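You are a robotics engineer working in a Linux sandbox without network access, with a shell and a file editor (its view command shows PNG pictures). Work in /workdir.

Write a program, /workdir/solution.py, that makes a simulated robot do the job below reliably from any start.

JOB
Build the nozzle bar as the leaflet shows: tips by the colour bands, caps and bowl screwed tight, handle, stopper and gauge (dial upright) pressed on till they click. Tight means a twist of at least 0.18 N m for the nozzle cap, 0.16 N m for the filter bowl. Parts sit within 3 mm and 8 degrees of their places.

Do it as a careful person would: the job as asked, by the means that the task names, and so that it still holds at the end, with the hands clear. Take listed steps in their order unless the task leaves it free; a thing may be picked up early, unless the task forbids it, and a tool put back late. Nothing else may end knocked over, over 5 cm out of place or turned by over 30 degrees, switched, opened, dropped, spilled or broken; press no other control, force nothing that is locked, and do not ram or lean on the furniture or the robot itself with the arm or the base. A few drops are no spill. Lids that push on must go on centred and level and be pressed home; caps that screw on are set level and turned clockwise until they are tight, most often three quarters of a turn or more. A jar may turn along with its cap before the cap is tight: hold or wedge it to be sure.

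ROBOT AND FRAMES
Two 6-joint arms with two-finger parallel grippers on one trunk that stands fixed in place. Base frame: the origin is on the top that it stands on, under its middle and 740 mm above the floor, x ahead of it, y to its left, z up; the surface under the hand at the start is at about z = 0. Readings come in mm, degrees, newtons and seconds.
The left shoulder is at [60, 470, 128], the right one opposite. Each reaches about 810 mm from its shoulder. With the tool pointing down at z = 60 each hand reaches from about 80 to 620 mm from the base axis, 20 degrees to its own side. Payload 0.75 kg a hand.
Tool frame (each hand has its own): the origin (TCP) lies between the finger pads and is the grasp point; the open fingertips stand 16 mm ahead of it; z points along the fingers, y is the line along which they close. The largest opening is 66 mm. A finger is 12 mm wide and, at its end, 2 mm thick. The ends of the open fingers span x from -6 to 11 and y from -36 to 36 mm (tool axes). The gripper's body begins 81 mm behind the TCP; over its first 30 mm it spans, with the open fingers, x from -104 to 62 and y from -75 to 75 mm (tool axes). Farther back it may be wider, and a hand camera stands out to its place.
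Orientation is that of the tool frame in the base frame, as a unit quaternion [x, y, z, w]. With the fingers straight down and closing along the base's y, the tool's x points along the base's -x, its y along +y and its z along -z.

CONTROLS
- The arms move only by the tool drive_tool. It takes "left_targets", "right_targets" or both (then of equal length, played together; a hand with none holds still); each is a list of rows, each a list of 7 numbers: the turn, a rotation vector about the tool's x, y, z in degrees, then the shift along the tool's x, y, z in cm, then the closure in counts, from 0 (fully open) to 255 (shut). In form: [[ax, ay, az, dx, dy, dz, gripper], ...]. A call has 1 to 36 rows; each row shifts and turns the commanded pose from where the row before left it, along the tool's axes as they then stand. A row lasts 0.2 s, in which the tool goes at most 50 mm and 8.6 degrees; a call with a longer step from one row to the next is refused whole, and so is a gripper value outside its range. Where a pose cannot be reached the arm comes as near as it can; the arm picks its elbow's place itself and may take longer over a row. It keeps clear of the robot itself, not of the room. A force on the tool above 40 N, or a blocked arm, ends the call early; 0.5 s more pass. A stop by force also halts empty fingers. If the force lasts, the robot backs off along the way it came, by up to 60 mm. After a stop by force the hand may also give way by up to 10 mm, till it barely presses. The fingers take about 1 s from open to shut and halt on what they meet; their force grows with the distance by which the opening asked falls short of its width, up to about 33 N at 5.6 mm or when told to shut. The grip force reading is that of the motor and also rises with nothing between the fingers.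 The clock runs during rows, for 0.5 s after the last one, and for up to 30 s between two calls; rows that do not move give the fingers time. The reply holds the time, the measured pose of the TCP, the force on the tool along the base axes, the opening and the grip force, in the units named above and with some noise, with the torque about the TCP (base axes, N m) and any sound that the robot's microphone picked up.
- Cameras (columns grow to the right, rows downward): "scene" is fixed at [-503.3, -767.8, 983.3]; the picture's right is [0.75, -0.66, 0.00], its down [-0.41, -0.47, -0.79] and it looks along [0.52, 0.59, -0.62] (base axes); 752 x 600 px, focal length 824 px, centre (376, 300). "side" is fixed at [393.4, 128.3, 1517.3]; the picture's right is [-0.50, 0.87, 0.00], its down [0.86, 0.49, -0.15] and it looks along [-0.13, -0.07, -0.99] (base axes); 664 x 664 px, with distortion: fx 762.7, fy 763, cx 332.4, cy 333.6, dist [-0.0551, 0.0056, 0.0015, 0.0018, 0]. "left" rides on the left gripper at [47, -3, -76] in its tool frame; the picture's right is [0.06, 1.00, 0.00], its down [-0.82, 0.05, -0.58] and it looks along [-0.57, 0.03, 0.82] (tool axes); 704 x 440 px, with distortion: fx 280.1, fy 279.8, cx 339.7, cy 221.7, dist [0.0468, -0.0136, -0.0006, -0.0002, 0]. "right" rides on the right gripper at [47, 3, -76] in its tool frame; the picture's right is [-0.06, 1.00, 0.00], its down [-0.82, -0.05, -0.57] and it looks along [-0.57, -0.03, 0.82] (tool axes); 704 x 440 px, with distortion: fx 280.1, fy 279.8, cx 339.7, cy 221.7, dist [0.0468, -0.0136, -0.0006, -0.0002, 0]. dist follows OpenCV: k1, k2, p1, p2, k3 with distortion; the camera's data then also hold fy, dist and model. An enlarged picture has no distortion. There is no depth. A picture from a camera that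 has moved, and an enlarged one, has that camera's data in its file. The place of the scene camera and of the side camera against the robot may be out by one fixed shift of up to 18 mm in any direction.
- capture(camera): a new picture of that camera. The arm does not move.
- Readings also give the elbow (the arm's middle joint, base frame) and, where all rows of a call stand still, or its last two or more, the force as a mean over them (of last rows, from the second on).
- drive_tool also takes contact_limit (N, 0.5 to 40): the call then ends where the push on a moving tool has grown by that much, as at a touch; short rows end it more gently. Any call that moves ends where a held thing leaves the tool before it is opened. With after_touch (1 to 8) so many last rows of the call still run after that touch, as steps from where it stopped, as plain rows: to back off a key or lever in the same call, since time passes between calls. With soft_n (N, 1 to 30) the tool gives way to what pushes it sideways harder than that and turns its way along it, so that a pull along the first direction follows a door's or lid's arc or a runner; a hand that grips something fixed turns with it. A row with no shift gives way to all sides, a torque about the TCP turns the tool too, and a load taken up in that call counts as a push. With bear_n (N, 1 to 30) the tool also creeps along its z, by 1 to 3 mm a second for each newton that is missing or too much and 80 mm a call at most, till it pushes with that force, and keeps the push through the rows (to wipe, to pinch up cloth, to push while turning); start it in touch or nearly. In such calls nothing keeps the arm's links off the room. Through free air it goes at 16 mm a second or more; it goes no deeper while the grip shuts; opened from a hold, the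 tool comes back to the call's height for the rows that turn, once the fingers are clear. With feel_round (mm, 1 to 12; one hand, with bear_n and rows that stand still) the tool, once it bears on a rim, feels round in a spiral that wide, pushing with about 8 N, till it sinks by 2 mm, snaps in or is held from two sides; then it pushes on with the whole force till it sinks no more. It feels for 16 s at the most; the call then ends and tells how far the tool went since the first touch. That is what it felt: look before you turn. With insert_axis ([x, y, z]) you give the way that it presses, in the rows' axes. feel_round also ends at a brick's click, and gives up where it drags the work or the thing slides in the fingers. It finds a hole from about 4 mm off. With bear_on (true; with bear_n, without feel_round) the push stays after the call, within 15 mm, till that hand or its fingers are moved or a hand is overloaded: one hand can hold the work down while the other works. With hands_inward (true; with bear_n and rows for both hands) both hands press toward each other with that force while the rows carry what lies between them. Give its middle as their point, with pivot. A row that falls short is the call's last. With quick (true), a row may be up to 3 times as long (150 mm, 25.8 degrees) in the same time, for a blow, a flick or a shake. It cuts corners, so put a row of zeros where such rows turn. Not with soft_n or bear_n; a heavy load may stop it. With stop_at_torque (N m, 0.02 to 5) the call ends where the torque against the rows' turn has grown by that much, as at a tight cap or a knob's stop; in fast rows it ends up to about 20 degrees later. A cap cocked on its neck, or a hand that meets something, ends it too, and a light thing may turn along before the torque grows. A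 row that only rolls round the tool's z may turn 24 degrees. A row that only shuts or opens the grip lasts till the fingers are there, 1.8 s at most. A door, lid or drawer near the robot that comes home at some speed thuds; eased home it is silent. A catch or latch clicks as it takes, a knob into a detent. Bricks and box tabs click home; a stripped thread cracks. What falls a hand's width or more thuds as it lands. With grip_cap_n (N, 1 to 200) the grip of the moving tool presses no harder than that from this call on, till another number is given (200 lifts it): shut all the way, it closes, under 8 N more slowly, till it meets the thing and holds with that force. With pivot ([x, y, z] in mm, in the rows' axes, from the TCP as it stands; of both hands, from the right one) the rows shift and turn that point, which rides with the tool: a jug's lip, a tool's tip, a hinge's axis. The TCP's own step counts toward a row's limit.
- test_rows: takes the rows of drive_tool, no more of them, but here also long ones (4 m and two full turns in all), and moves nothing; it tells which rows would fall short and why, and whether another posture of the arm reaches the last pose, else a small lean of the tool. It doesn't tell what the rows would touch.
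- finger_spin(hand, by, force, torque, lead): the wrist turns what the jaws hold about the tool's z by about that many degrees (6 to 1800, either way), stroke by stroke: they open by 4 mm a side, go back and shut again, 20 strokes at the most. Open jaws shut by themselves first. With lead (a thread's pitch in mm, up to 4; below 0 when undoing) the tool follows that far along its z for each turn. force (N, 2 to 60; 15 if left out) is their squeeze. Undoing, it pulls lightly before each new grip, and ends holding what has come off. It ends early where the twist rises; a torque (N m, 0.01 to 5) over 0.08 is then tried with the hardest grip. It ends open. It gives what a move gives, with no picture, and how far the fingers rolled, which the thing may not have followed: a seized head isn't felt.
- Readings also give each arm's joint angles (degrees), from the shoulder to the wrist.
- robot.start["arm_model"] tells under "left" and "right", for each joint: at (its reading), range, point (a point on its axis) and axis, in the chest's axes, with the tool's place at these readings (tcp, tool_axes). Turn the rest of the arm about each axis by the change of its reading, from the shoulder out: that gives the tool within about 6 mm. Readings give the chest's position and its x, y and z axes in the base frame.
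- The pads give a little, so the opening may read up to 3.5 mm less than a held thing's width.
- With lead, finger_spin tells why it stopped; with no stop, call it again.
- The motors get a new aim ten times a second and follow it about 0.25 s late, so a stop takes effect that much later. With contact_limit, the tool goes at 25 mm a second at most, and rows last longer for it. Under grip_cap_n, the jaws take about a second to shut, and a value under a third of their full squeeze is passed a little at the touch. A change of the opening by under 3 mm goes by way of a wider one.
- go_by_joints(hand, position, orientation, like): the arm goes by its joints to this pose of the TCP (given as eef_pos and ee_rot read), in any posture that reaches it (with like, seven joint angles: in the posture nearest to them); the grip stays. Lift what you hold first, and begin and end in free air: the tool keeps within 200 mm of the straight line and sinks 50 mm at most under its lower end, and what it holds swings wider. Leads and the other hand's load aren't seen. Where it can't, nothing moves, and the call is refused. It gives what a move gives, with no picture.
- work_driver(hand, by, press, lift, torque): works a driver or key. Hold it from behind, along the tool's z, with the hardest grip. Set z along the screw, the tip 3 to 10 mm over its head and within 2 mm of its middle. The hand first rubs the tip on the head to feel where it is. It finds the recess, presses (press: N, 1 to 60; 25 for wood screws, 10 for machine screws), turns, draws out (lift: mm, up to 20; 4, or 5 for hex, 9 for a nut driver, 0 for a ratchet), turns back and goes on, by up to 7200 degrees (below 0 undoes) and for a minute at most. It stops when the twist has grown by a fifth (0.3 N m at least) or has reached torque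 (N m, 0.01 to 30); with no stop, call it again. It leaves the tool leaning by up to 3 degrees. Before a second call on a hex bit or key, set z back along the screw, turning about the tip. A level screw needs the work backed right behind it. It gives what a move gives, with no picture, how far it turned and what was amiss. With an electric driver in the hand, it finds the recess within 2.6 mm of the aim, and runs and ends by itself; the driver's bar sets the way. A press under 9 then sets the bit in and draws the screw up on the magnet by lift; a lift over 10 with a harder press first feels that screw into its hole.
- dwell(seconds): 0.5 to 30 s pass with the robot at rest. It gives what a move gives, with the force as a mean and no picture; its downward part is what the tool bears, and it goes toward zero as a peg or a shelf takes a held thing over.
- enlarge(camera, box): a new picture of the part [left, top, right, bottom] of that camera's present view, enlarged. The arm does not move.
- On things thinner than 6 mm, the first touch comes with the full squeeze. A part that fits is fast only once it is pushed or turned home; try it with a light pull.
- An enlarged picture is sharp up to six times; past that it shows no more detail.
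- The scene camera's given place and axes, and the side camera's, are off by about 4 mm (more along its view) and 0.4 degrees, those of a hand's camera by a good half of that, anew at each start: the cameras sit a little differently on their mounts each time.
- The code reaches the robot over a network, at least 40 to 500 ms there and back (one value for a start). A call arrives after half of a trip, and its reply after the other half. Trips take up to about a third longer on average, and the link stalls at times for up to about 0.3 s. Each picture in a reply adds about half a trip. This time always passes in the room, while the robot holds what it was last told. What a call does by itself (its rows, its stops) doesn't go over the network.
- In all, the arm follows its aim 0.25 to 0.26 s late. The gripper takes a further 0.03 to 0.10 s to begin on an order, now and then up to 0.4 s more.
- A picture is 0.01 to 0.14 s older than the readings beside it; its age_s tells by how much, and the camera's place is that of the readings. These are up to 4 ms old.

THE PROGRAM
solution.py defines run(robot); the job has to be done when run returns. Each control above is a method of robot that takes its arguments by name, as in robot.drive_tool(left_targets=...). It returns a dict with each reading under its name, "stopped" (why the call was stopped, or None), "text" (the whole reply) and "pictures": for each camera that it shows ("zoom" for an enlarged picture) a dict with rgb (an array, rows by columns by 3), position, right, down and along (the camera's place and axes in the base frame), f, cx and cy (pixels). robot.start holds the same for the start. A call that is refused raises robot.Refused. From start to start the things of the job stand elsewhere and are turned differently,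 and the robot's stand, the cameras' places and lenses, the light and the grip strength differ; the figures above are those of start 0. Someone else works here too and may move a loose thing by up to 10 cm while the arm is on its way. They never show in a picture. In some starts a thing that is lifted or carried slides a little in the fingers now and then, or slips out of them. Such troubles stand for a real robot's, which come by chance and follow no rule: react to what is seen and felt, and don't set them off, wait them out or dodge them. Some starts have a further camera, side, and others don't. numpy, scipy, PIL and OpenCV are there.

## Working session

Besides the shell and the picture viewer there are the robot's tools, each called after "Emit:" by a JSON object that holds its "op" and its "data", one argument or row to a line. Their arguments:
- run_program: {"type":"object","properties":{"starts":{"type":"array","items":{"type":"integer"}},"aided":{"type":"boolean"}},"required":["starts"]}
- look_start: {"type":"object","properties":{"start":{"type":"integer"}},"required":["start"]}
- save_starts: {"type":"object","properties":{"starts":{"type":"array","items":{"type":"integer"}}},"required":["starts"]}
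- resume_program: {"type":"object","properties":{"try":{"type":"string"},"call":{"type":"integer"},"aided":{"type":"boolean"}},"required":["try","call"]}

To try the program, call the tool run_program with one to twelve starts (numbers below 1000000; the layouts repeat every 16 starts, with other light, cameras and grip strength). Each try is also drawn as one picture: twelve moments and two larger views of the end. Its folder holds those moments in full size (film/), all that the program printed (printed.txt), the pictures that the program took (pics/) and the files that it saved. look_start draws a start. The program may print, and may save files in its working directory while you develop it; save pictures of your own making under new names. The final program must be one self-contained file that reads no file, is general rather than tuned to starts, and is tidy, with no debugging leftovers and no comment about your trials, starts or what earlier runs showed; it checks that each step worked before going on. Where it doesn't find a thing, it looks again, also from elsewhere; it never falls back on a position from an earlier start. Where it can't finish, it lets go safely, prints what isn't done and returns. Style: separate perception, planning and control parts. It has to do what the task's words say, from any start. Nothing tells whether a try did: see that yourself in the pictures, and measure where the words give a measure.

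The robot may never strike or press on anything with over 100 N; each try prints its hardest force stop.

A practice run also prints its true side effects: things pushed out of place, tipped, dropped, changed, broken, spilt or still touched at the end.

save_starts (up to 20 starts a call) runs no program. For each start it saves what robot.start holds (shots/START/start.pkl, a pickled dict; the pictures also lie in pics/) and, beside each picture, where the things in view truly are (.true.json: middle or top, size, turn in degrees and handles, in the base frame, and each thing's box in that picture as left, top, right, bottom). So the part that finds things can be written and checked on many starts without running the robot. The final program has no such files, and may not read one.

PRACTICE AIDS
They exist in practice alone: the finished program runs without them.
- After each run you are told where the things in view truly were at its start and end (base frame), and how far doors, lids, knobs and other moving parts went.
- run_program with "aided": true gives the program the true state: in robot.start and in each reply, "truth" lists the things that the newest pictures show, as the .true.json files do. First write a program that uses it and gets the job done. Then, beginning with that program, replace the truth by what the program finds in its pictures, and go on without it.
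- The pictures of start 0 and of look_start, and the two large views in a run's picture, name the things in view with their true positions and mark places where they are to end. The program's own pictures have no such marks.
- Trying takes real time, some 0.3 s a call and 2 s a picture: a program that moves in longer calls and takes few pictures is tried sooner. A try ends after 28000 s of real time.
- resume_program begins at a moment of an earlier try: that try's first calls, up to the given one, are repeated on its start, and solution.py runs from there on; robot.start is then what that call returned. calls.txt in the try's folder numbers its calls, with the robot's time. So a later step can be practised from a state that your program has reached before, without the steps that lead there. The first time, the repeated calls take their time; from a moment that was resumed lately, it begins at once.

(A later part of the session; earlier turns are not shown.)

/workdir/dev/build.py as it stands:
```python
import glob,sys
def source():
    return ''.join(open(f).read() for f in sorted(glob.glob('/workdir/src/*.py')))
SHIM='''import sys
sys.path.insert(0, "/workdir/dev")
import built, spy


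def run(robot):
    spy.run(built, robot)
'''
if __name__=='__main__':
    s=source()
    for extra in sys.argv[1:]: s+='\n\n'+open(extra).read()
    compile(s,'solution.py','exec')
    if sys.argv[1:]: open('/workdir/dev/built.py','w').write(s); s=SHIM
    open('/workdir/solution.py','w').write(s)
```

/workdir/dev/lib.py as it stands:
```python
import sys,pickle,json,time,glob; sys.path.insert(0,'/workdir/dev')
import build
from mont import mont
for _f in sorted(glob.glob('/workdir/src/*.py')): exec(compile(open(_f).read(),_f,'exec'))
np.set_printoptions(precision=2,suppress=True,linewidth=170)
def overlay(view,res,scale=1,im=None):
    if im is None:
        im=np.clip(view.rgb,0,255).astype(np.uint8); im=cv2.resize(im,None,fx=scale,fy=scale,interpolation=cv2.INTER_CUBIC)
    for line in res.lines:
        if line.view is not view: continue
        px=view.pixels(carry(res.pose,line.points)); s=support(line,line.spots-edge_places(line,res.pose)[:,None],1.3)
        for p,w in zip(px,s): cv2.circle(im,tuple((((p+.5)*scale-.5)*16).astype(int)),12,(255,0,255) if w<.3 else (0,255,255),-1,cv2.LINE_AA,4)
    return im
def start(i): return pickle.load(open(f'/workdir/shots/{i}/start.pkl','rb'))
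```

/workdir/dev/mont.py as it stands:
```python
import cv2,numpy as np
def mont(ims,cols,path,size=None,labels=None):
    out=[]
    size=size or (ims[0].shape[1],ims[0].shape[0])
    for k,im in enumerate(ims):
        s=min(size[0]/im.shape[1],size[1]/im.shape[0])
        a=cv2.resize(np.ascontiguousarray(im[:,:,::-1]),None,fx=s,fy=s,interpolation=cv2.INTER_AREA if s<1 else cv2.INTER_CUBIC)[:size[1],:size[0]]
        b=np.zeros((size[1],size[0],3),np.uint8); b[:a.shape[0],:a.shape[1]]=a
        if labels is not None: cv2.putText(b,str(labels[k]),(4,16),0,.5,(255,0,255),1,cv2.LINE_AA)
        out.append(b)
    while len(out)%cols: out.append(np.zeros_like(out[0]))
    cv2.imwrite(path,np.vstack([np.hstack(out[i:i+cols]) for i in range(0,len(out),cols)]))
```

```bash
cd /workdir; for n in 2 18; do echo == $n; tail -n +9 runs/014_start$n/log.txt | sed 's/stopped in row/ST/' | cut -c1-190 | grep -v "hold before\|   at grasp"; done
```

```text
== 2
screen seen [335.36 -15.45  -0.64] tilt 0.6 yaw -9.6 moved [ 0.36  0.26 -0.21] 0.31
   gripped [335.6  -16.03  51.31] tilt 0.3 yaw 135.1 F [ 1.9 -1.6  2.5] M [0.01 0.   0.01] open 22.6 grip 19.0 None []
   hold [-0.01 -0.15 52.85] tilt 0.9 yaw 144.3 axis [  0.81   0.32 -57.29] 0.34
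   hold [-0.09 -0.04 52.99] tilt 0.9 yaw 144.3 axis [  0.86   0.17 -57.29] 0.24
   socket off [ 2.26 -1.62  0.61] 0.35 foot-socket [-1.22  1.89 23.69]
   hold [-0.11 -0.02 52.97] tilt 0.9 yaw 144.3 axis [  0.9    0.13 -57.29] 0.20
   socket off [ 2.46 -1.5   0.27] 0.34 foot-socket [ 0.26 -0.15  5.56]
   aligned [-0.11  0.24  5.28]
   foot entry [ 1.1   1.12 -4.4 ]
   entry [407.58 174.03 118.83] tilt 0.8 yaw 149.9 F [0.3 0.7 0.8] M [-0.01  0.04  0.  ] open 22.6 grip 18.9 None []
   foot home [  1.22   0.92 -11.95]
   home [407.73 173.79 111.28] tilt 0.9 yaw 150.4 F [0.6 0.  0.4] M [ 0.05  0.04 -0.04] open 22.6 grip 19.5 None []
   foot press 0 [  1.1    0.78 -14.2 ]
   press 0 [407.54 173.7  109.03] tilt 0.8 yaw 150.4 F [ 0.   0.3 10.4] M [0.06 0.11 0.01] open 22.6 grip 19.3 None []
   foot press 1 [  2.46  -0.05 -14.46]
   press 1 [408.47 173.25 108.78] tilt 0.2 yaw 150.4 F [-0.4  0.3 13.8] M [0.04 0.05 0.  ] open 22.6 grip 18.6 None []
   foot press 2 [  3.33  -0.77 -16.11]
   press 2 [409.06 172.73 107.12] tilt 0.3 yaw 150.4 F [-1.4  1.2 14.5] M [ 0.03  0.08 -0.01] open 22.6 grip 19.2 None []
   foot eased [  0.37   1.25 -16.22]
   eased [406.76 174.24 107.01] tilt 0.7 yaw 150.4 F [-0.2  0.7  1.5] M [-0.08 -0.11 -0.02] open 22.6 grip 18.7 None []
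   seated [-0.91  1.61 54.94] tilt 1.1 yaw 4.4 0.38 0.31
bowl seen [361.21 277.19  -0.74] tilt 1.0 yaw 11.6 moved [ 3.66 -6.04 -0.74] 0.38
bowl seen [361.88 277.39  -2.39] tilt 1.5 yaw 13.4 moved [ 0.67  0.2  -1.64] 0.35
   gripped [361.41 276.13  49.39] tilt 0.3 yaw 149.8 F [ 0.4 -0.4  5.6] M [-0.01  0.1   0.  ] open 47.3 grip 32.8 None []
   hold [ 0.04  0.22 51.38] tilt 1.5 yaw 136.8 axis [ -1.52  -0.19 -57.28] 0.41
   hold [ 0.69  0.17 50.72] tilt 1.9 yaw 136.6 axis [ -1.87  -0.02 -57.27] 0.33
   socket off [ 1.61 -1.65  0.11] 0.35 foot-socket [ 1.23 -0.1  19.86]
   hold [ 1.12 -0.05 50.91] tilt 2.3 yaw 136.5 axis [ -2.28   0.34 -57.25] 0.30
   socket off [ 2.15 -1.58  0.1 ] 0.34 foot-socket [-1.31 -0.13  3.32]
   aligned [-0.83  0.87  3.54]
   foot down 15 [ 2.2  -1.41 -6.96]
   down 15 [406.35 172.53 160.02] tilt 3.2 yaw 150.2 F [ 1.1 -0.3  1.4] M [ 0.02  0.06 -0.02] open 47.3 grip 33.0 None []
   foot down 35 [ -0.54  -0.77 -33.53]
   down 35 [404.18 173.15 133.48] tilt 2.6 yaw 149.6 F [ 0.  -0.7  0.4] M [ 0.02 -0.01  0.01] open 47.3 grip 33.0 None []
   foot down 45 [  0.24   0.91 -46.04]
   down 45 [405.17 174.23 120.96] tilt 2.1 yaw 150.3 F [-0.2  1.   0.8] M [-0.01  0.05 -0.08] open 47.3 grip 33.3 None []
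   foot down 52 [  1.53   0.5  -53.08]
   down 52 [406.27 174.05 113.93] tilt 2.4 yaw 150.5 F [ 1.6 -1.7  7.6] M [0.09 0.21 0.01] open 47.3 grip 32.9 None []
   foot down 58 [  1.79   0.36 -52.99]
   down 58 [406.21 174.17 114.  ] tilt 2.8 yaw 150.4 F [-0.3  0.5 14.2] M [ 0.17  0.32 -0.01] open 47.3 grip 32.5 None []
   foot ease [  1.47   0.48 -52.85]
   ease [405.96 174.26 114.15] tilt 2.7 yaw 150.0 F [ 1.3 -0.1 -1.5] M [-0.1  -0.18  0.05] open 47.3 grip 33.0 None []
   foot spun [  1.54  -0.18 -51.47]
   spun [405.93 173.74 115.53] tilt 2.9 yaw 151.5 F [-0.6 -0.1 -0.4] M [ 0.03  0.03 -0.01] open 65.8 grip 0.0 None ['fingers rolled: 360.0', 'strokes: 4']
   foot spun [ -0.13   2.34 -63.78]
   spun [404.4  176.47 103.21] tilt 2.9 yaw 153.1 F [ 1.7 -1.8  0.3] M [0.02 0.02 0.04] open 65.8 grip 0.0 None ['fingers rolled: 360.0', 'strokes: 4']
   foot spun [  0.75   1.81 -67.69]
   spun [405.12 175.89  99.31] tilt 3.0 yaw 154.6 F [ 1.1 -0.6  0. ] M [0.   0.05 0.02] open 65.8 grip 0.0 None ['fingers rolled: 360.0', 'strokes: 4']
   foot spun [  4.29   3.31 -69.19]
   spun [406.94 177.08  97.73] tilt 3.2 yaw 55.5 F [ 1.4 -1.6  0.4] M [ 0.05  0.   -0.03] open 66.1 grip 0.0 the twist at the wrist rose to the torque asked for ['fingers rolled: 107.0', 'st
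   seated [ 3.7   0.85 46.94] tilt 4.7 yaw -82.0 0.13 0.33
== 18
gauge seen [295.18 -49.16   6.69] tilt 0.5 yaw -4.6 moved [5.04 0.02 0.69] 0.23
gauge seen [294.88 -48.94   7.34] tilt 1.2 yaw -2.4 moved [-0.31  0.22  0.65] 0.24
   gripped [294.37 -49.62  46.06] tilt 0.4 yaw -99.9 F [-0.7  0.1  6.1] M [-0.03  0.05  0.  ] open 41.8 grip 29.7 None []
   hold [-0.39 -0.15 37.02] tilt 2.0 yaw -97.7 axis [  2.01  -0.06 -57.26] 0.21
   hold [-0.41 -0.23 37.62] tilt 1.7 yaw -97.5 axis [  1.7    0.09 -57.27] 0.34
   socket off [ 0.85 -0.12  0.41] 0.47 foot-socket [ 0.57 -0.48 21.69]
   hold [-0.42 -0.28 37.61] tilt 1.8 yaw -97.4 axis [  1.74   0.15 -57.27] 0.32
   socket off [0.87 0.1  0.41] 0.44 foot-socket [-0.08  0.36  3.45]
   aligned [-0.08  0.36  3.45]
   foot entry [ 0.23  0.13 -6.41]
   entry [ 421.87 -234.7    98.11] tilt 1.8 yaw -179.8 F [0.3 0.3 0.4] M [-0.03  0.   -0.05] open 42.0 grip 30.0 None []
   foot press 0 [  0.5   -0.01 -10.03]
   press 0 [ 422.05 -234.83   94.48] tilt 1.7 yaw -179.8 F [-0.3  0.2  1.6] M [0.01 0.07 0.02] open 42.0 grip 30.4 None []
   foot press 1 [  0.41   0.44 -11.45]
   press 1 [ 421.83 -234.38   93.07] tilt 1.5 yaw -179.7 F [ 0.1  1.1 11.3] M [-0.42  0.11 -0.06] open 42.0 grip 29.5 None ['heard: snap']
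   foot press 2 [  0.57   0.42 -11.46]
   press 2 [ 421.77 -234.52   93.06] tilt 1.2 yaw -179.7 F [-0.9 -1.  15. ] M [-0.49  0.11 -0.04] open 42.0 grip 30.3 None []
   foot press 3 [  0.66   0.53 -11.51]
   press 3 [ 421.67 -234.55   93.02] tilt 1.1 yaw -179.7 F [-5.5 -2.1 20.4] M [-0.43  0.15 -0.02] open 42.0 grip 30.0 None []
   foot press 4 [  0.87   0.66 -11.53]
   press 4 [ 421.6  -234.62   92.99] tilt 1.1 yaw -179.8 F [-5.6 -3.1 25.8] M [-0.39  0.18 -0.03] open 42.0 grip 29.6 None []
   foot press 5 [  1.07   0.72 -11.53]
   press 5 [ 421.65 -234.59   92.99] tilt 1.1 yaw -179.7 F [-9.4 -5.  33.5] M [-0.33  0.19 -0.04] open 42.0 grip 30.1 None []
   foot eased [  0.46   0.51 -11.69]
   eased [ 421.72 -234.41   92.84] tilt 1.3 yaw -179.8 F [-1.3  0.3  3.9] M [-0.08 -0.2  -0.08] open 42.0 grip 29.7 None []
   seated [ 0.71  0.08 54.99] tilt 1.5 yaw -82.5 0.45 0.44
stopper seen [203.    10.96  -0.46] tilt 0.6 yaw -1.0 moved [ 6.85 -0.88 -0.46] 0.69
stopper seen [203.63  11.55  -1.05] tilt 1.3 yaw -1.0 moved [ 0.63  0.59 -0.59] 0.67
   gripped [205.24  11.27  30.1 ] tilt 0.2 yaw -135.1 F [-1.3 -1.1  1.6] M [ 0.08  0.   -0.03] open 17.4 grip 29.8 None []
   hold [ 0.2  -0.16 31.76] tilt 3.2 yaw -134.7 axis [  3.14  -0.71 -57.21] 0.37
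   hold [-1.32 -0.31 32.88] tilt 4.9 yaw -134.8 axis [  4.86  -0.72 -57.08] 0.18
   socket off [0.61 1.   0.13] 0.26 foot-socket [ 1.16 -0.31 19.64]
   hold [-1.53 -0.39 33.61] tilt 4.6 yaw -134.8 axis [  4.52  -0.67 -57.11] 0.14
   socket off [ 0.84  1.35 -0.4 ] 0.23 foot-socket [0.08 0.28 2.81]
   aligned [0.08 0.28 2.81]
   foot entry [ 0.06  1.32 -6.01]
   entry [ 420.49 -295.97   93.71] tilt 4.8 yaw -99.8 F [0.6 1.  2.6] M [-0.03 -0.03  0.  ] open 17.4 grip 30.1 None []
   foot press 0 [  0.55   2.22 -10.52]
   press 0 [ 420.86 -295.22   89.21] tilt 4.5 yaw -99.8 F [0.4 1.  2. ] M [ 0.04 -0.01 -0.03] open 17.4 grip 30.0 None []
   foot press 1 [  0.39   2.28 -14.32]
   press 1 [ 420.68 -295.19   85.41] tilt 4.5 yaw -99.8 F [0.5 2.3 8.3] M [0.03 0.08 0.01] open 17.4 grip 29.9 None []
   foot press 2 [  0.44   2.32 -14.36]
   press 2 [ 420.69 -295.18   85.37] tilt 4.4 yaw -99.8 F [-2.1 -0.1 14.2] M [0.01 0.23 0.01] open 17.4 grip 29.8 None []
   foot press 3 [  0.57   2.37 -14.26]
   press 3 [ 420.62 -295.23   85.46] tilt 4.3 yaw -99.8 F [-5.2 -0.8 20.2] M [0.02 0.37 0.01] open 17.4 grip 30.4 None []
   foot press 4 [  0.66   2.44 -14.28]
   press 4 [ 420.59 -295.21   85.44] tilt 4.2 yaw -99.8 F [-9.6 -3.4 30.9] M [0.02 0.5  0.01] open 17.4 grip 29.7 None []
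   foot press 5 [  0.72   2.42 -14.34]
   press 5 [ 420.57 -295.29   85.38] tilt 4.1 yaw -99.8 F [-11.   -4.1  37.1] M [-0.01  0.63  0.04] open 17.4 grip 30.0 None []
   foot eased [  0.34   2.26 -14.21]
   eased [ 420.53 -295.25   85.51] tilt 4.4 yaw -99.8 F [ 0.1  2.  -0.3] M [ 0.1  -0.13  0.03] open 17.4 grip 30.6 None []
   seated [-0.04  0.52 53.02] tilt 0.8 yaw 35.2 0.60 0.18
```

```bash
cd /workdir && echo == 34; tail -n +9 runs/014_start34/log.txt | cut -c1-150 | head -16; echo == 50;  grep -v "hold before\|   at grasp" runs/014_start50/log.txt | tail -n +9 | sed 's/\] tilt .* F \[/] F [/' | cut -c1-170
```

```text
== 34
handle seen [ 510.05 -315.01   -0.24] tilt 0.8 yaw -150.8 moved [ 8.31 -4.44 -0.24] 0.42
handle seen [ 510.26 -314.7    -0.41] tilt 1.3 yaw -150.8 moved [ 0.21  0.32 -0.17] 0.38
   at grasp [ 511.57 -315.23   18.25] tilt 0.2 yaw -147.9 F [-1.1 -1.8  6.3] M [-0.05 -0.01 -0.06] open 37.8 grip 0.1 None []
   hold before [ 0.89  1.15 18.66] tilt 1.5 yaw 2.8
   gripped [ 511.92 -315.61   18.3 ] tilt 0.3 yaw -147.8 F [-1.2 -2.2  5.9] M [-0.05 -0.04  0.  ] open 21.0 grip 26.3 None []
   hold [ 0.89 -0.07 18.86] tilt 1.7 yaw 2.9 axis [ -1.67  -0.01 -57.27] 0.42
   foot set [-1.1   2.96  0.94]
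   set [147.04  14.07  19.76] tilt 2.2 yaw -89.9 F [-1.1 -1.2 12.9] M [-0.22  0.02  0.03] open 0.0 grip 20.1 None []
handle seen [165.55  11.45  -0.  ] tilt 0.0 yaw 90.0 moved [ 0.  0. -0.] 0.00
handle seen [165.55  11.45  -0.  ] tilt 0.0 yaw 90.0 moved [ 0.    0.01 -0.  ] 0.00
   at grasp [165.32  11.46  18.49] tilt 0.5 yaw 90.3 F [-0.4  0.7  1.5] M [-0.01  0.04 -0.03] open 38.1 grip 0.1 None []
   hold before [-0.15  0.18 18.49] tilt 0.5 yaw 0.3
   gripped [165.52  11.21  18.26] tilt 0.4 yaw 90.4 F [-0.5 -1.1  1.1] M [ 0.04 -0.02 -0.04] open 0.0 grip 20.4 None []
   hold [-0.15 -0.   18.49] tilt 0.5 yaw 0.3 axis [  0.43   0.16 -57.29] 0.00
wing 0.3447685350236427
   hold [-0.16 -0.   18.49] tilt 0.5 yaw 0.3 axis [  0.43   0.17 -57.29] 0.00
== 50
strainer seen [ 361.83 -125.71   -0.24] tilt 0.0 yaw -6.0 moved [ 6.05  0.86 -0.24] 0.46
strainer seen [ 361.19 -124.9    -0.29] tilt 0.2 yaw -10.0 moved [-0.64  0.81 -0.05] 0.41
   gripped [ 360.34 -123.44   37.41] F [-0.9 -1.   3.1] M [-0.04  0.05  0.04] open 18.0 grip 16.0 None []
   hold [ 0.94 -1.18 38.06] tilt 2.0 yaw -80.1 axis [ -0.05   2.03 -57.26] 0.38
   hold [ 1.11 -1.12 37.91] tilt 2.0 yaw -80.1 axis [ -0.22   1.95 -57.26] 0.35
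   socket off [-0.16  0.57  0.9 ] 0.48 foot-socket [ 0.62 -0.34 18.54]
   hold [ 1.22 -1.21 37.82] tilt 2.1 yaw -80.1 axis [ -0.35   2.12 -57.26] 0.33
   socket off [0.1  0.22 0.6 ] 0.47 foot-socket [-0.58 -0.21  3.91]
   aligned [-0.58 -0.21  3.91]
   foot entry [-0.26  0.6  -5.66]
   entry [ 425.91 -153.85  110.78] F [0.1 0.4 1.4] M [-0.01  0.07 -0.05] open 18.0 grip 16.3 None []
   foot home [  0.53   0.95 -18.05]
   home [ 426.29 -153.73   98.41] F [-2.8 -1.4 14.1] M [-0.24  0.15 -0.12] open 18.0 grip 16.5 None []
   seated [ 0.78  0.57 52.02] tilt 0.5 yaw -70.1 0.50 0.47
blue tip seen [ 214.66 -205.09   -0.38] tilt 0.3 yaw -0.3 moved [ 7.61 -1.   -0.38] 0.12
blue tip seen [ 214.53 -205.09   -0.8 ] tilt 0.0 yaw 8.3 moved [-0.13 -0.   -0.42] 0.34
   gripped [ 217.37 -205.4    30.9 ] F [ 0.1  0.3 -0.3] M [0.08 0.01 0.  ] open 11.3 grip 17.2 None []
   hold [ 2.35 -0.59 31.97] tilt 1.2 yaw 171.7 axis [ -0.74   0.94 -57.28] 0.32
   hold [ 2.46 -0.56 32.31] tilt 1.6 yaw 171.7 axis [ -1.36   0.85 -57.27] 0.28
   socket off [0.14 0.57 0.75] 0.48 foot-socket [ 0.51 -0.66 16.74]
   hold [ 2.5  -0.5  32.36] tilt 1.7 yaw 171.8 axis [ -1.51   0.67 -57.27] 0.27
   socket off [0.14 0.51 0.66] 0.48 foot-socket [ 0.2  -0.25  3.12]
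   aligned [ 0.2  -0.25  3.12]
   foot entry [ 0.22 -0.8  -6.53]
   entry [ 426.74 -154.41  112.54] F [1.5 0.3 0.5] M [-0.02  0.09  0.02] open 11.3 grip 16.7 None []
   foot home [-0.94 -0.16 -7.75]
   home [ 425.57 -153.75  111.32] F [ 0.2 -0.6  5. ] M [-0.06  0.09  0.01] open 11.3 grip 16.5 None []
   seated [-0.46 -0.16 77.45] tilt 1.0 yaw 38.3 0.39 0.47
cap seen [ 223.49 -255.11   -0.11] tilt 0.2 yaw -1.9 moved [ 7.27 -1.05 -0.11] 0.57
cap seen [ 223.85 -254.94   -0.9 ] tilt 0.3 yaw 2.5 moved [ 0.36  0.18 -0.78] 0.46
   gripped [ 224.01 -255.61   22.12] F [-0.9  0.9  5.4] M [ 0.01  0.01 -0.04] open 31.0 grip 27.2 None []
   hold [-0.38 -0.4  23.21] tilt 0.2 yaw 177.4 axis [  0.17  -0.02 -57.3 ] 0.28
   hold [-0.41 -0.42 23.23] tilt 0.7 yaw 177.4 axis [  0.67   0.29 -57.29] 0.30
   socket off [-0.11  0.37  0.83] 0.47 foot-socket [ 1.24  1.42 18.01]
   hold [-0.4  -0.46 23.12] tilt 0.8 yaw 177.4 axis [  0.64   0.42 -57.29] 0.31
   socket off [-0.06  0.22  0.87] 0.46 foot-socket [-0.16 -0.02  3.17]
   aligned [-0.16 -0.02  3.17]
   foot down 10 [-0.66 -0.06 -9.5 ]
   down 10 [ 424.14 -154.58  120.49] F [0.1 0.3 1.4] M [-0.05 -0.03 -0.02] open 31.0 grip 27.0 None []
   foot down 25 [ -0.01  -0.15 -25.8 ]
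   down 25 [ 424.81 -154.64  104.19] F [ 0.6 -0.1  0.6] M [0.02 0.07 0.  ] open 31.0 grip 27.3 None []
   foot down 31 [  0.74   0.6  -32.78]
   down 31 [ 425.34 -154.09   97.21] F [ 2.6  3.6 -1.4] M [-0.14 -0.03 -0.05] open 31.0 grip 27.1 None []
room [160.0, -180.0]
   foot regrip [ -2.84   0.05 -35.34]
   regrip [ 422.88 -154.98   94.64] F [2.5 1.8 0.3] M [ 0.05 -0.09 -0.04] open 30.2 grip 27.0 None []
   foot turn 0 0 [ -1.4    1.58 -35.83]
   turn 0 0 [ 423.62 -153.89   94.15] F [5.5 3.8 0.5] M [ 0.05 -0.04  0.06] open 30.2 grip 26.7 None []
   foot turn 0 1 [  0.22   1.72 -35.89]
   turn 0 1 [ 424.59 -153.5    94.09] F [ 7.3  7.4 -0.2] M [ 0.12 -0.03  0.08] open 30.2 grip 27.5 None []
   foot turn 0 2 [  1.06   0.32 -36.13]
   turn 0 2 [ 425.48 -154.3    93.85] F [ 4.4  2.7 -1.6] M [ 0.07 -0.16  0.09] open 30.2 grip 26.9 None []
   foot turn 0 3 [  0.17  -1.08 -36.53]
   turn 0 3 [ 425.2  -155.33   93.46] F [ 2.4  1.8 -0.9] M [ 0.19 -0.32  0.05] open 30.2 grip 27.0 None []
room [90.0, -260.0]
   foot regrip [ -2.54   0.01 -35.37]
   regrip [ 423.15 -155.09   94.61] F [1.3 0.3 0.6] M [ 0.08  0.13 -0.03] open 29.9 grip 27.6 None []
   foot turn 1 0 [ -1.76   1.6  -35.31]
   turn 1 0 [ 423.34 -153.96   94.66] F [ 2.4  3.  -0.8] M [ 0.25 -0.16  0.08] open 29.9 grip 27.2 None []
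   foot turn 1 1 [  0.17   1.75 -35.83]
   turn 1 1 [ 424.6  -153.55   94.15] F [5.3 3.4 0.2] M [ 0.09 -0.29  0.07] open 29.9 grip 26.9 None []
   foot turn 1 2 [  1.03   0.53 -36.07]
   turn 1 2 [ 425.36 -154.12   93.91] F [ 3.8  2.6 -0.4] M [-0.04 -0.29  0.04] open 29.9 grip 27.3 None []
   foot turn 1 3 [  0.39  -0.93 -36.12]
   turn 1 3 [ 425.31 -155.2    93.86] F [ 2.5  1.2 -0.4] M [ 0.14 -0.27  0.06] open 29.9 grip 27.0 None []
room [90.0, -250.0]
   foot regrip [ -2.5    0.09 -36.91]
   regrip [ 423.1  -155.1    93.07] F [2.8 1.1 0.9] M [-0.04  0.05  0.02] open 30.4 grip 26.9 None []
   foot turn 2 0 [ -1.6    1.85 -36.96]
   turn 2 0 [ 423.38 -153.73   93.01] F [3.9 3.5 0.2] M [ 0.14 -0.1   0.06] open 30.4 grip 26.9 None []
   foot turn 2 1 [  0.24   1.84 -37.29]
   turn 2 1 [ 424.57 -153.41   92.69] F [ 6.1  4.3 -1.3] M [ 0.06 -0.17  0.07] open 30.4 grip 27.0 None []
   foot turn 2 2 [  1.21   0.29 -37.64]
   turn 2 2 [ 425.56 -154.32   92.34] F [ 5.2  3.3 -0.8] M [ 0.   -0.14  0.08] open 30.4 grip 27.0 None []
   foot turn 2 3 [  0.39  -1.17 -37.86]
   turn 2 3 [ 425.36 -155.43   92.12] F [4.5 2.2 0.1] M [ 0.11 -0.3   0.04] open 30.4 grip 26.9 None []
room [90.0, -260.0]
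   foot regrip [ -1.25   0.55 -37.96]
   regrip [ 424.28 -154.66   92.02] F [-0.1  1.2  0.6] M [ 0.21 -0.03  0.  ] open 29.9 grip 27.0 None []
   foot turn 3 0 [ -0.73   0.89 -38.07]
   turn 3 0 [ 424.28 -154.64   91.91] F [ 1.2  2.4 -0.3] M [ 0.02 -0.11  0.06] open 29.9 grip 27.1 None []
   foot turn 3 1 [ -0.01   0.55 -38.38]
   turn 3 1 [ 424.44 -154.67   91.61] F [4.  2.7 0.5] M [ 0.03 -0.3   0.03] open 29.9 grip 26.7 None []
   foot turn 3 2 [  0.07   0.05 -38.69]
   turn 3 2 [ 424.49 -154.57   91.3 ] F [4.  1.9 0.2] M [ 0.09 -0.06  0.08] open 29.9 grip 26.9 None []
   foot turn 3 3 [ -0.54  -0.23 -39.  ]
   turn 3 3 [ 424.39 -154.55   90.99] F [ 1.3  1.8 -0.9] M [ 0.11 -0.33  0.04] open 29.9 grip 27.2 None []
room [90.0, -250.0]
   foot regrip [ -3.73  -0.26 -40.17]
   regrip [ 421.89 -155.41   89.81] F [1.9 1.4 0.2] M [0.02 0.03 0.01] open 30.7 grip 27.2 None []
   foot turn 4 0 [ -2.44   2.83 -40.43]
   turn 4 0 [ 422.52 -152.82   89.55] F [4.2 3.9 0.6] M [ 0.03 -0.03  0.07] open 30.7 grip 26.5 None []
   foot turn 4 1 [  0.55   3.16 -40.82]
   turn 4 1 [ 424.72 -152.2    89.15] F [ 7.6  6.7 -0.7] M [-0.07 -0.04  0.04] open 30.7 grip 26.9 None []
   foot turn 4 2 [  1.21   0.33 -40.95]
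   turn 4 2 [ 425.48 -154.36   89.03] F [0.6 0.9 2.3] M [-0.16  0.1  -0.29] open 30.7 grip 26.8 stopped in row 5 (right hand): the torque grew by the amount asked; the co
stopped in row 5 (right hand): the torque grew by the amount asked; the commanded pose is now the measured one
   seated [ 0.69  0.29 66.39] tilt 0.5 yaw 21.2 0.51 0.45
```

```bash
cd /workdir/dev; grep -h "drain" -r ../runs/014*/pics/*.true.json ../shots/*/pics/*.true.json 2>/dev/null | python3 -c "
import sys,json
s=set()
for l in sys.stdin:
    for t in json.loads(l)['things']:
        if 'drain' in t['name']: s.add(str({k:v for k,v in t.items() if k!='box'}))
print(list(s)[:4])"; cat ../runs/014_start18/calls.txt | sed -n 78,98p | tr '\n' ';'; python3 - <<'E'
from lib import *
S={n:pickle.load(open(f'../runs/014_start{n}/shots.pkl','rb')) for n in (2,18,34,50)}
for n in S: print(n,[s[0] for s in S[n]])
g=lambda n,k:np.clip(S[n][k][1]['rgb'].astype(float),0,255).astype(np.uint8)
o=lambda n,k:cv2.imread(f'../runs/014_start{n}/o{k:03d}.jpg')[:,:,::-1]
mont([g(2,1),g(2,6),g(2,9),g(18,1),g(18,4),g(18,7),g(18,10),g(34,1),g(50,11),o(18,5),o(18,10),o(18,13)],3,'../pics/a.png',size=(640,400))
E
```

```text
[]
78 150.6 s drive_tool;79 152.7 s drive_tool;80 152.8 s enlarge;81 154.9 s drive_tool;82 155.0 s enlarge;83 157.0 s drive_tool;84 158.4 s drive_tool;85 159.9 s drive_tool;86 161.3 s drive_tool;87 162.8 s drive_tool;88 164.2 s drive_tool;89 165.6 s drive_tool;90 167.5 s drive_tool;91 168.6 s drive_tool;92 170.4 s drive_tool;93 170.5 s enlarge;94 172.2 s drive_tool;95 176.2 s drive_tool;96 176.3 s enlarge;97 179.9 s drive_tool;98 180.0 s enlarge;2 ['bare', 'bare', 'bare', 'bare', 'bare', 'screen', 'screen', 'screen', 'bowl', 'bowl', 'bowl']
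18 ['bare', 'bare', 'bare', 'bare', 'bare', 'bare', 'gauge stopper', 'gauge stopper', 'gauge stopper', 'gauge stopper', 'gauge stopper', 'gauge stopper']
34 ['bare', 'bare', 'bare', 'bare', 'handle', 'handle', 'handle', 'handle']
50 ['bare', 'bare', 'bare', 'bare', 'strainer', 'strainer', 'strainer', 'tip', 'tip', 'tip', 'cap', 'cap', 'cap']
```

View /workdir/pics/a.png

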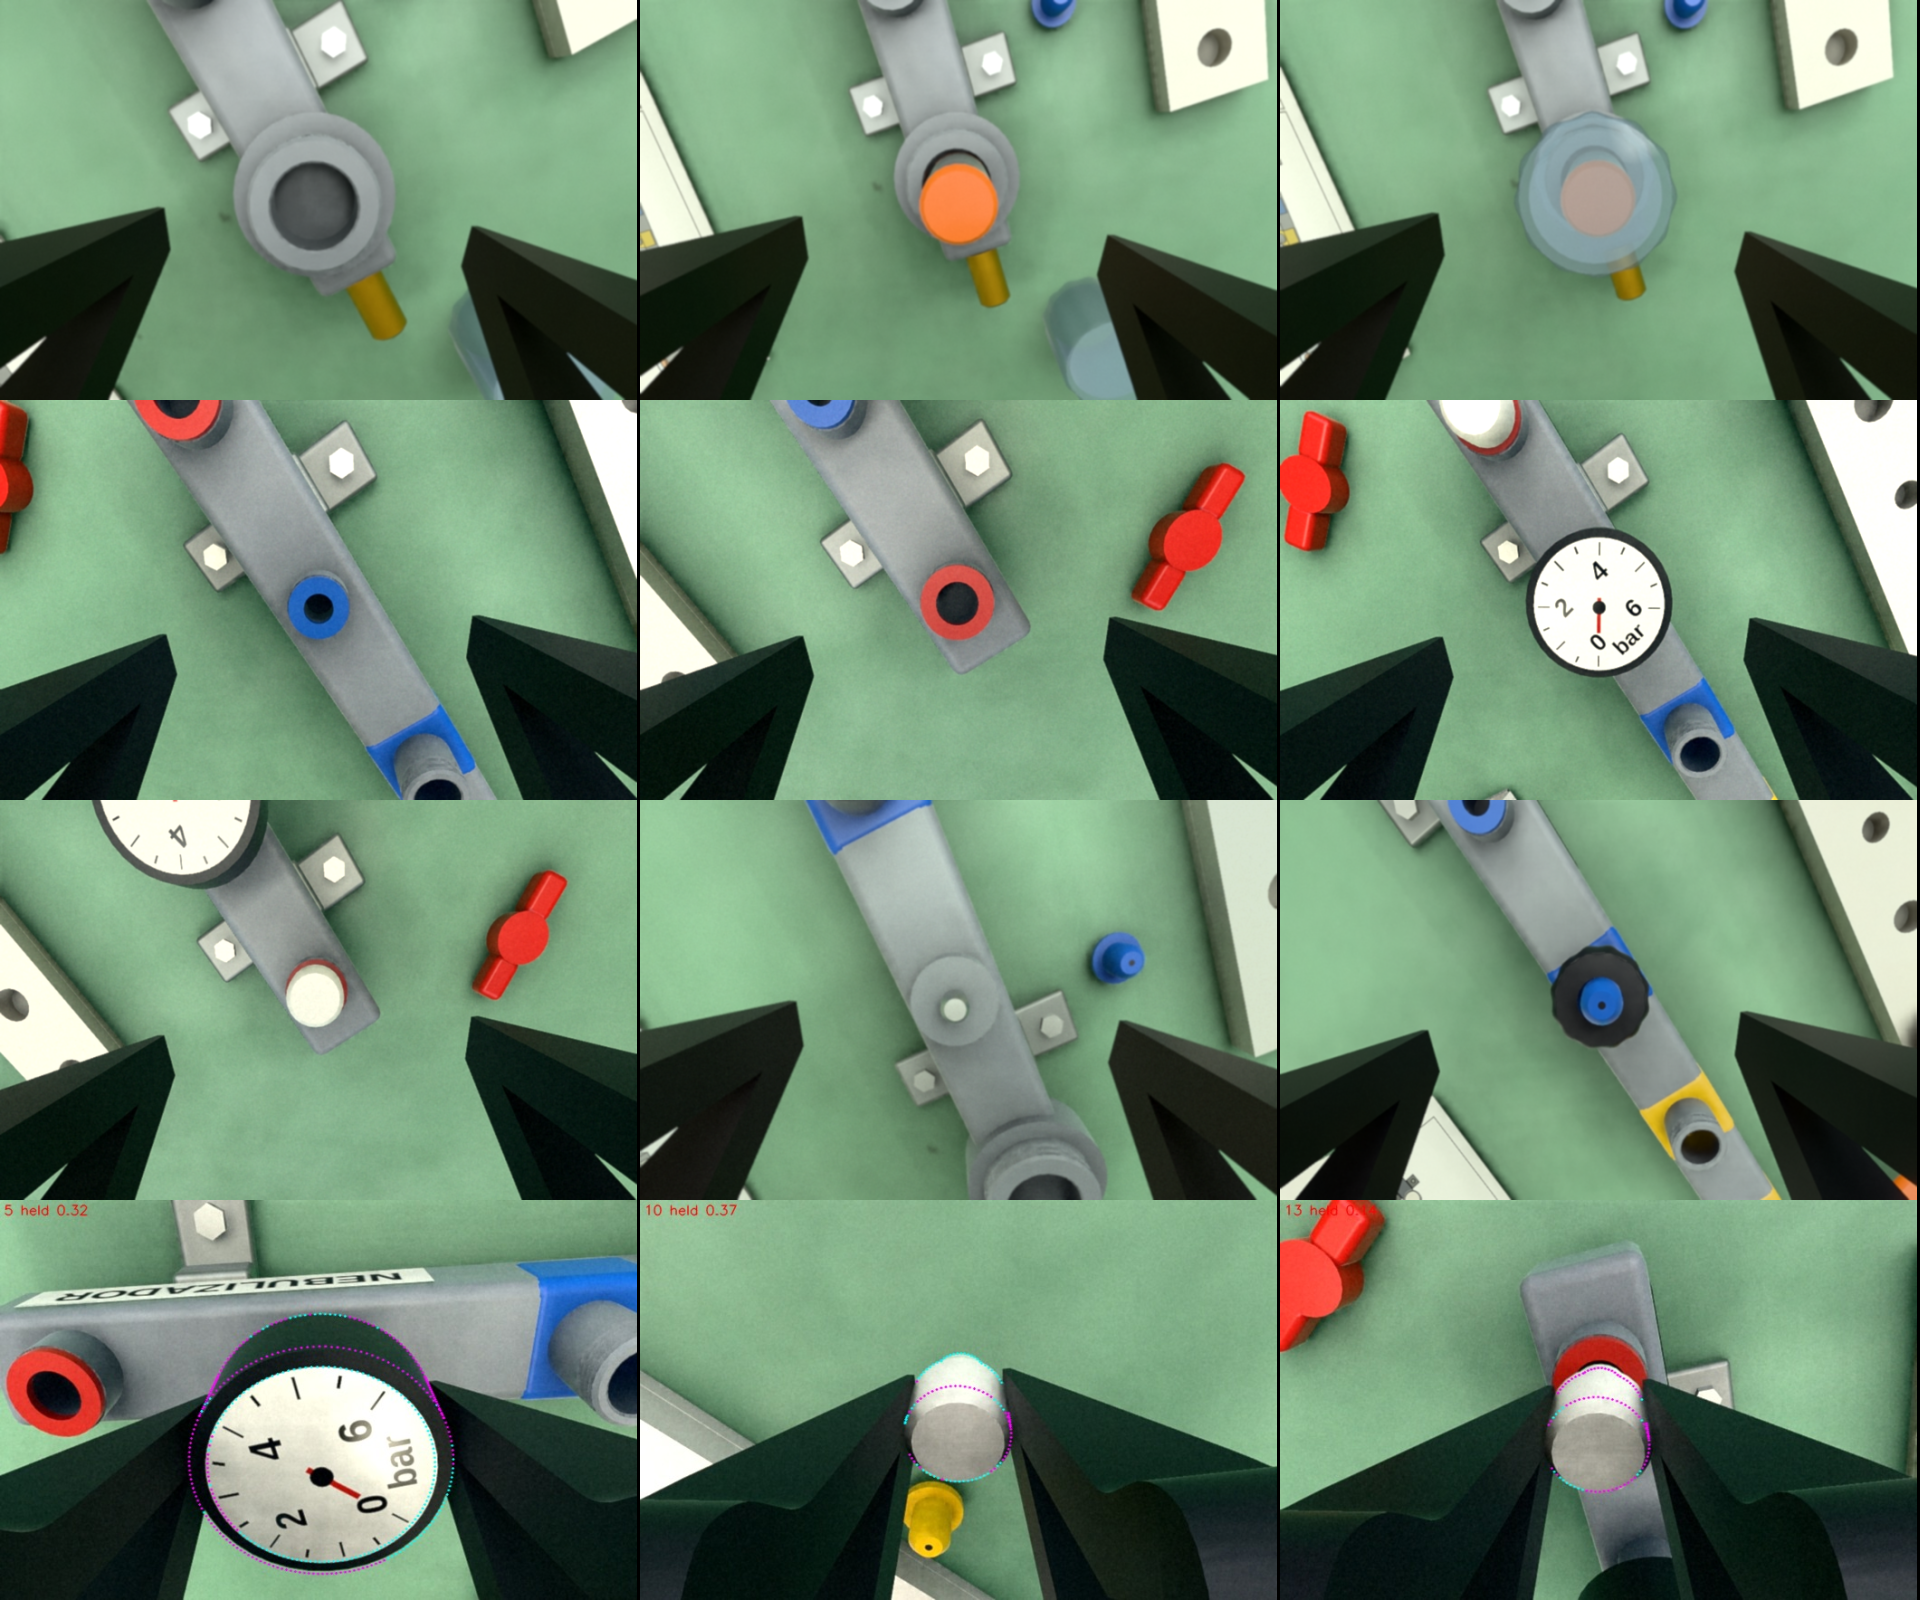

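```bash
cd /workdir; ls; ls src dev runs; wc -l src/*.py dev/*.py
```

```text
dev
pics
runs
shots
solution.py
src
start0
dev:
__pycache__
armerr.py
bar.pkl
build.py
built.py
colstat.py
dims.py
fdims.py
fric.py
kin.py
lib.py
mont.py
pdims.py
plot.py
rough.py
spy.py
t_reach.py
t_survey.py
truebar.pkl
x1.py
x_common.py
x_manip.py

runs:
002_start1
003_start9
004_start9
005_start9
006_start9
007_start7
009_start0
010_start0
011_start0
012_start0
013_start0
014_start18
014_start2
014_start34
014_start50

src:
00_head.py
10_geometry.py
20_solids.py
30_models.py
40_fit.py
50_survey.py
60_linkage.py
70_arm.py
    13 src/00_head.py
    90 src/10_geometry.py
   156 src/20_solids.py
    82 src/30_models.py
   228 src/40_fit.py
    85 src/50_survey.py
    51 src/60_linkage.py
   176 src/70_arm.py
     9 dev/armerr.py
    17 dev/build.py
  1066 dev/built.py
    40 dev/colstat.py
    82 dev/dims.py
    15 dev/fdims.py
    25 dev/fric.py
    45 dev/kin.py
    14 dev/lib.py
    12 dev/mont.py
    44 dev/pdims.py
     9 dev/plot.py
    20 dev/rough.py
    16 dev/spy.py
    24 dev/t_reach.py
    10 dev/t_survey.py
    56 dev/x1.py
    22 dev/x_common.py
   101 dev/x_manip.py
  2508 total
```

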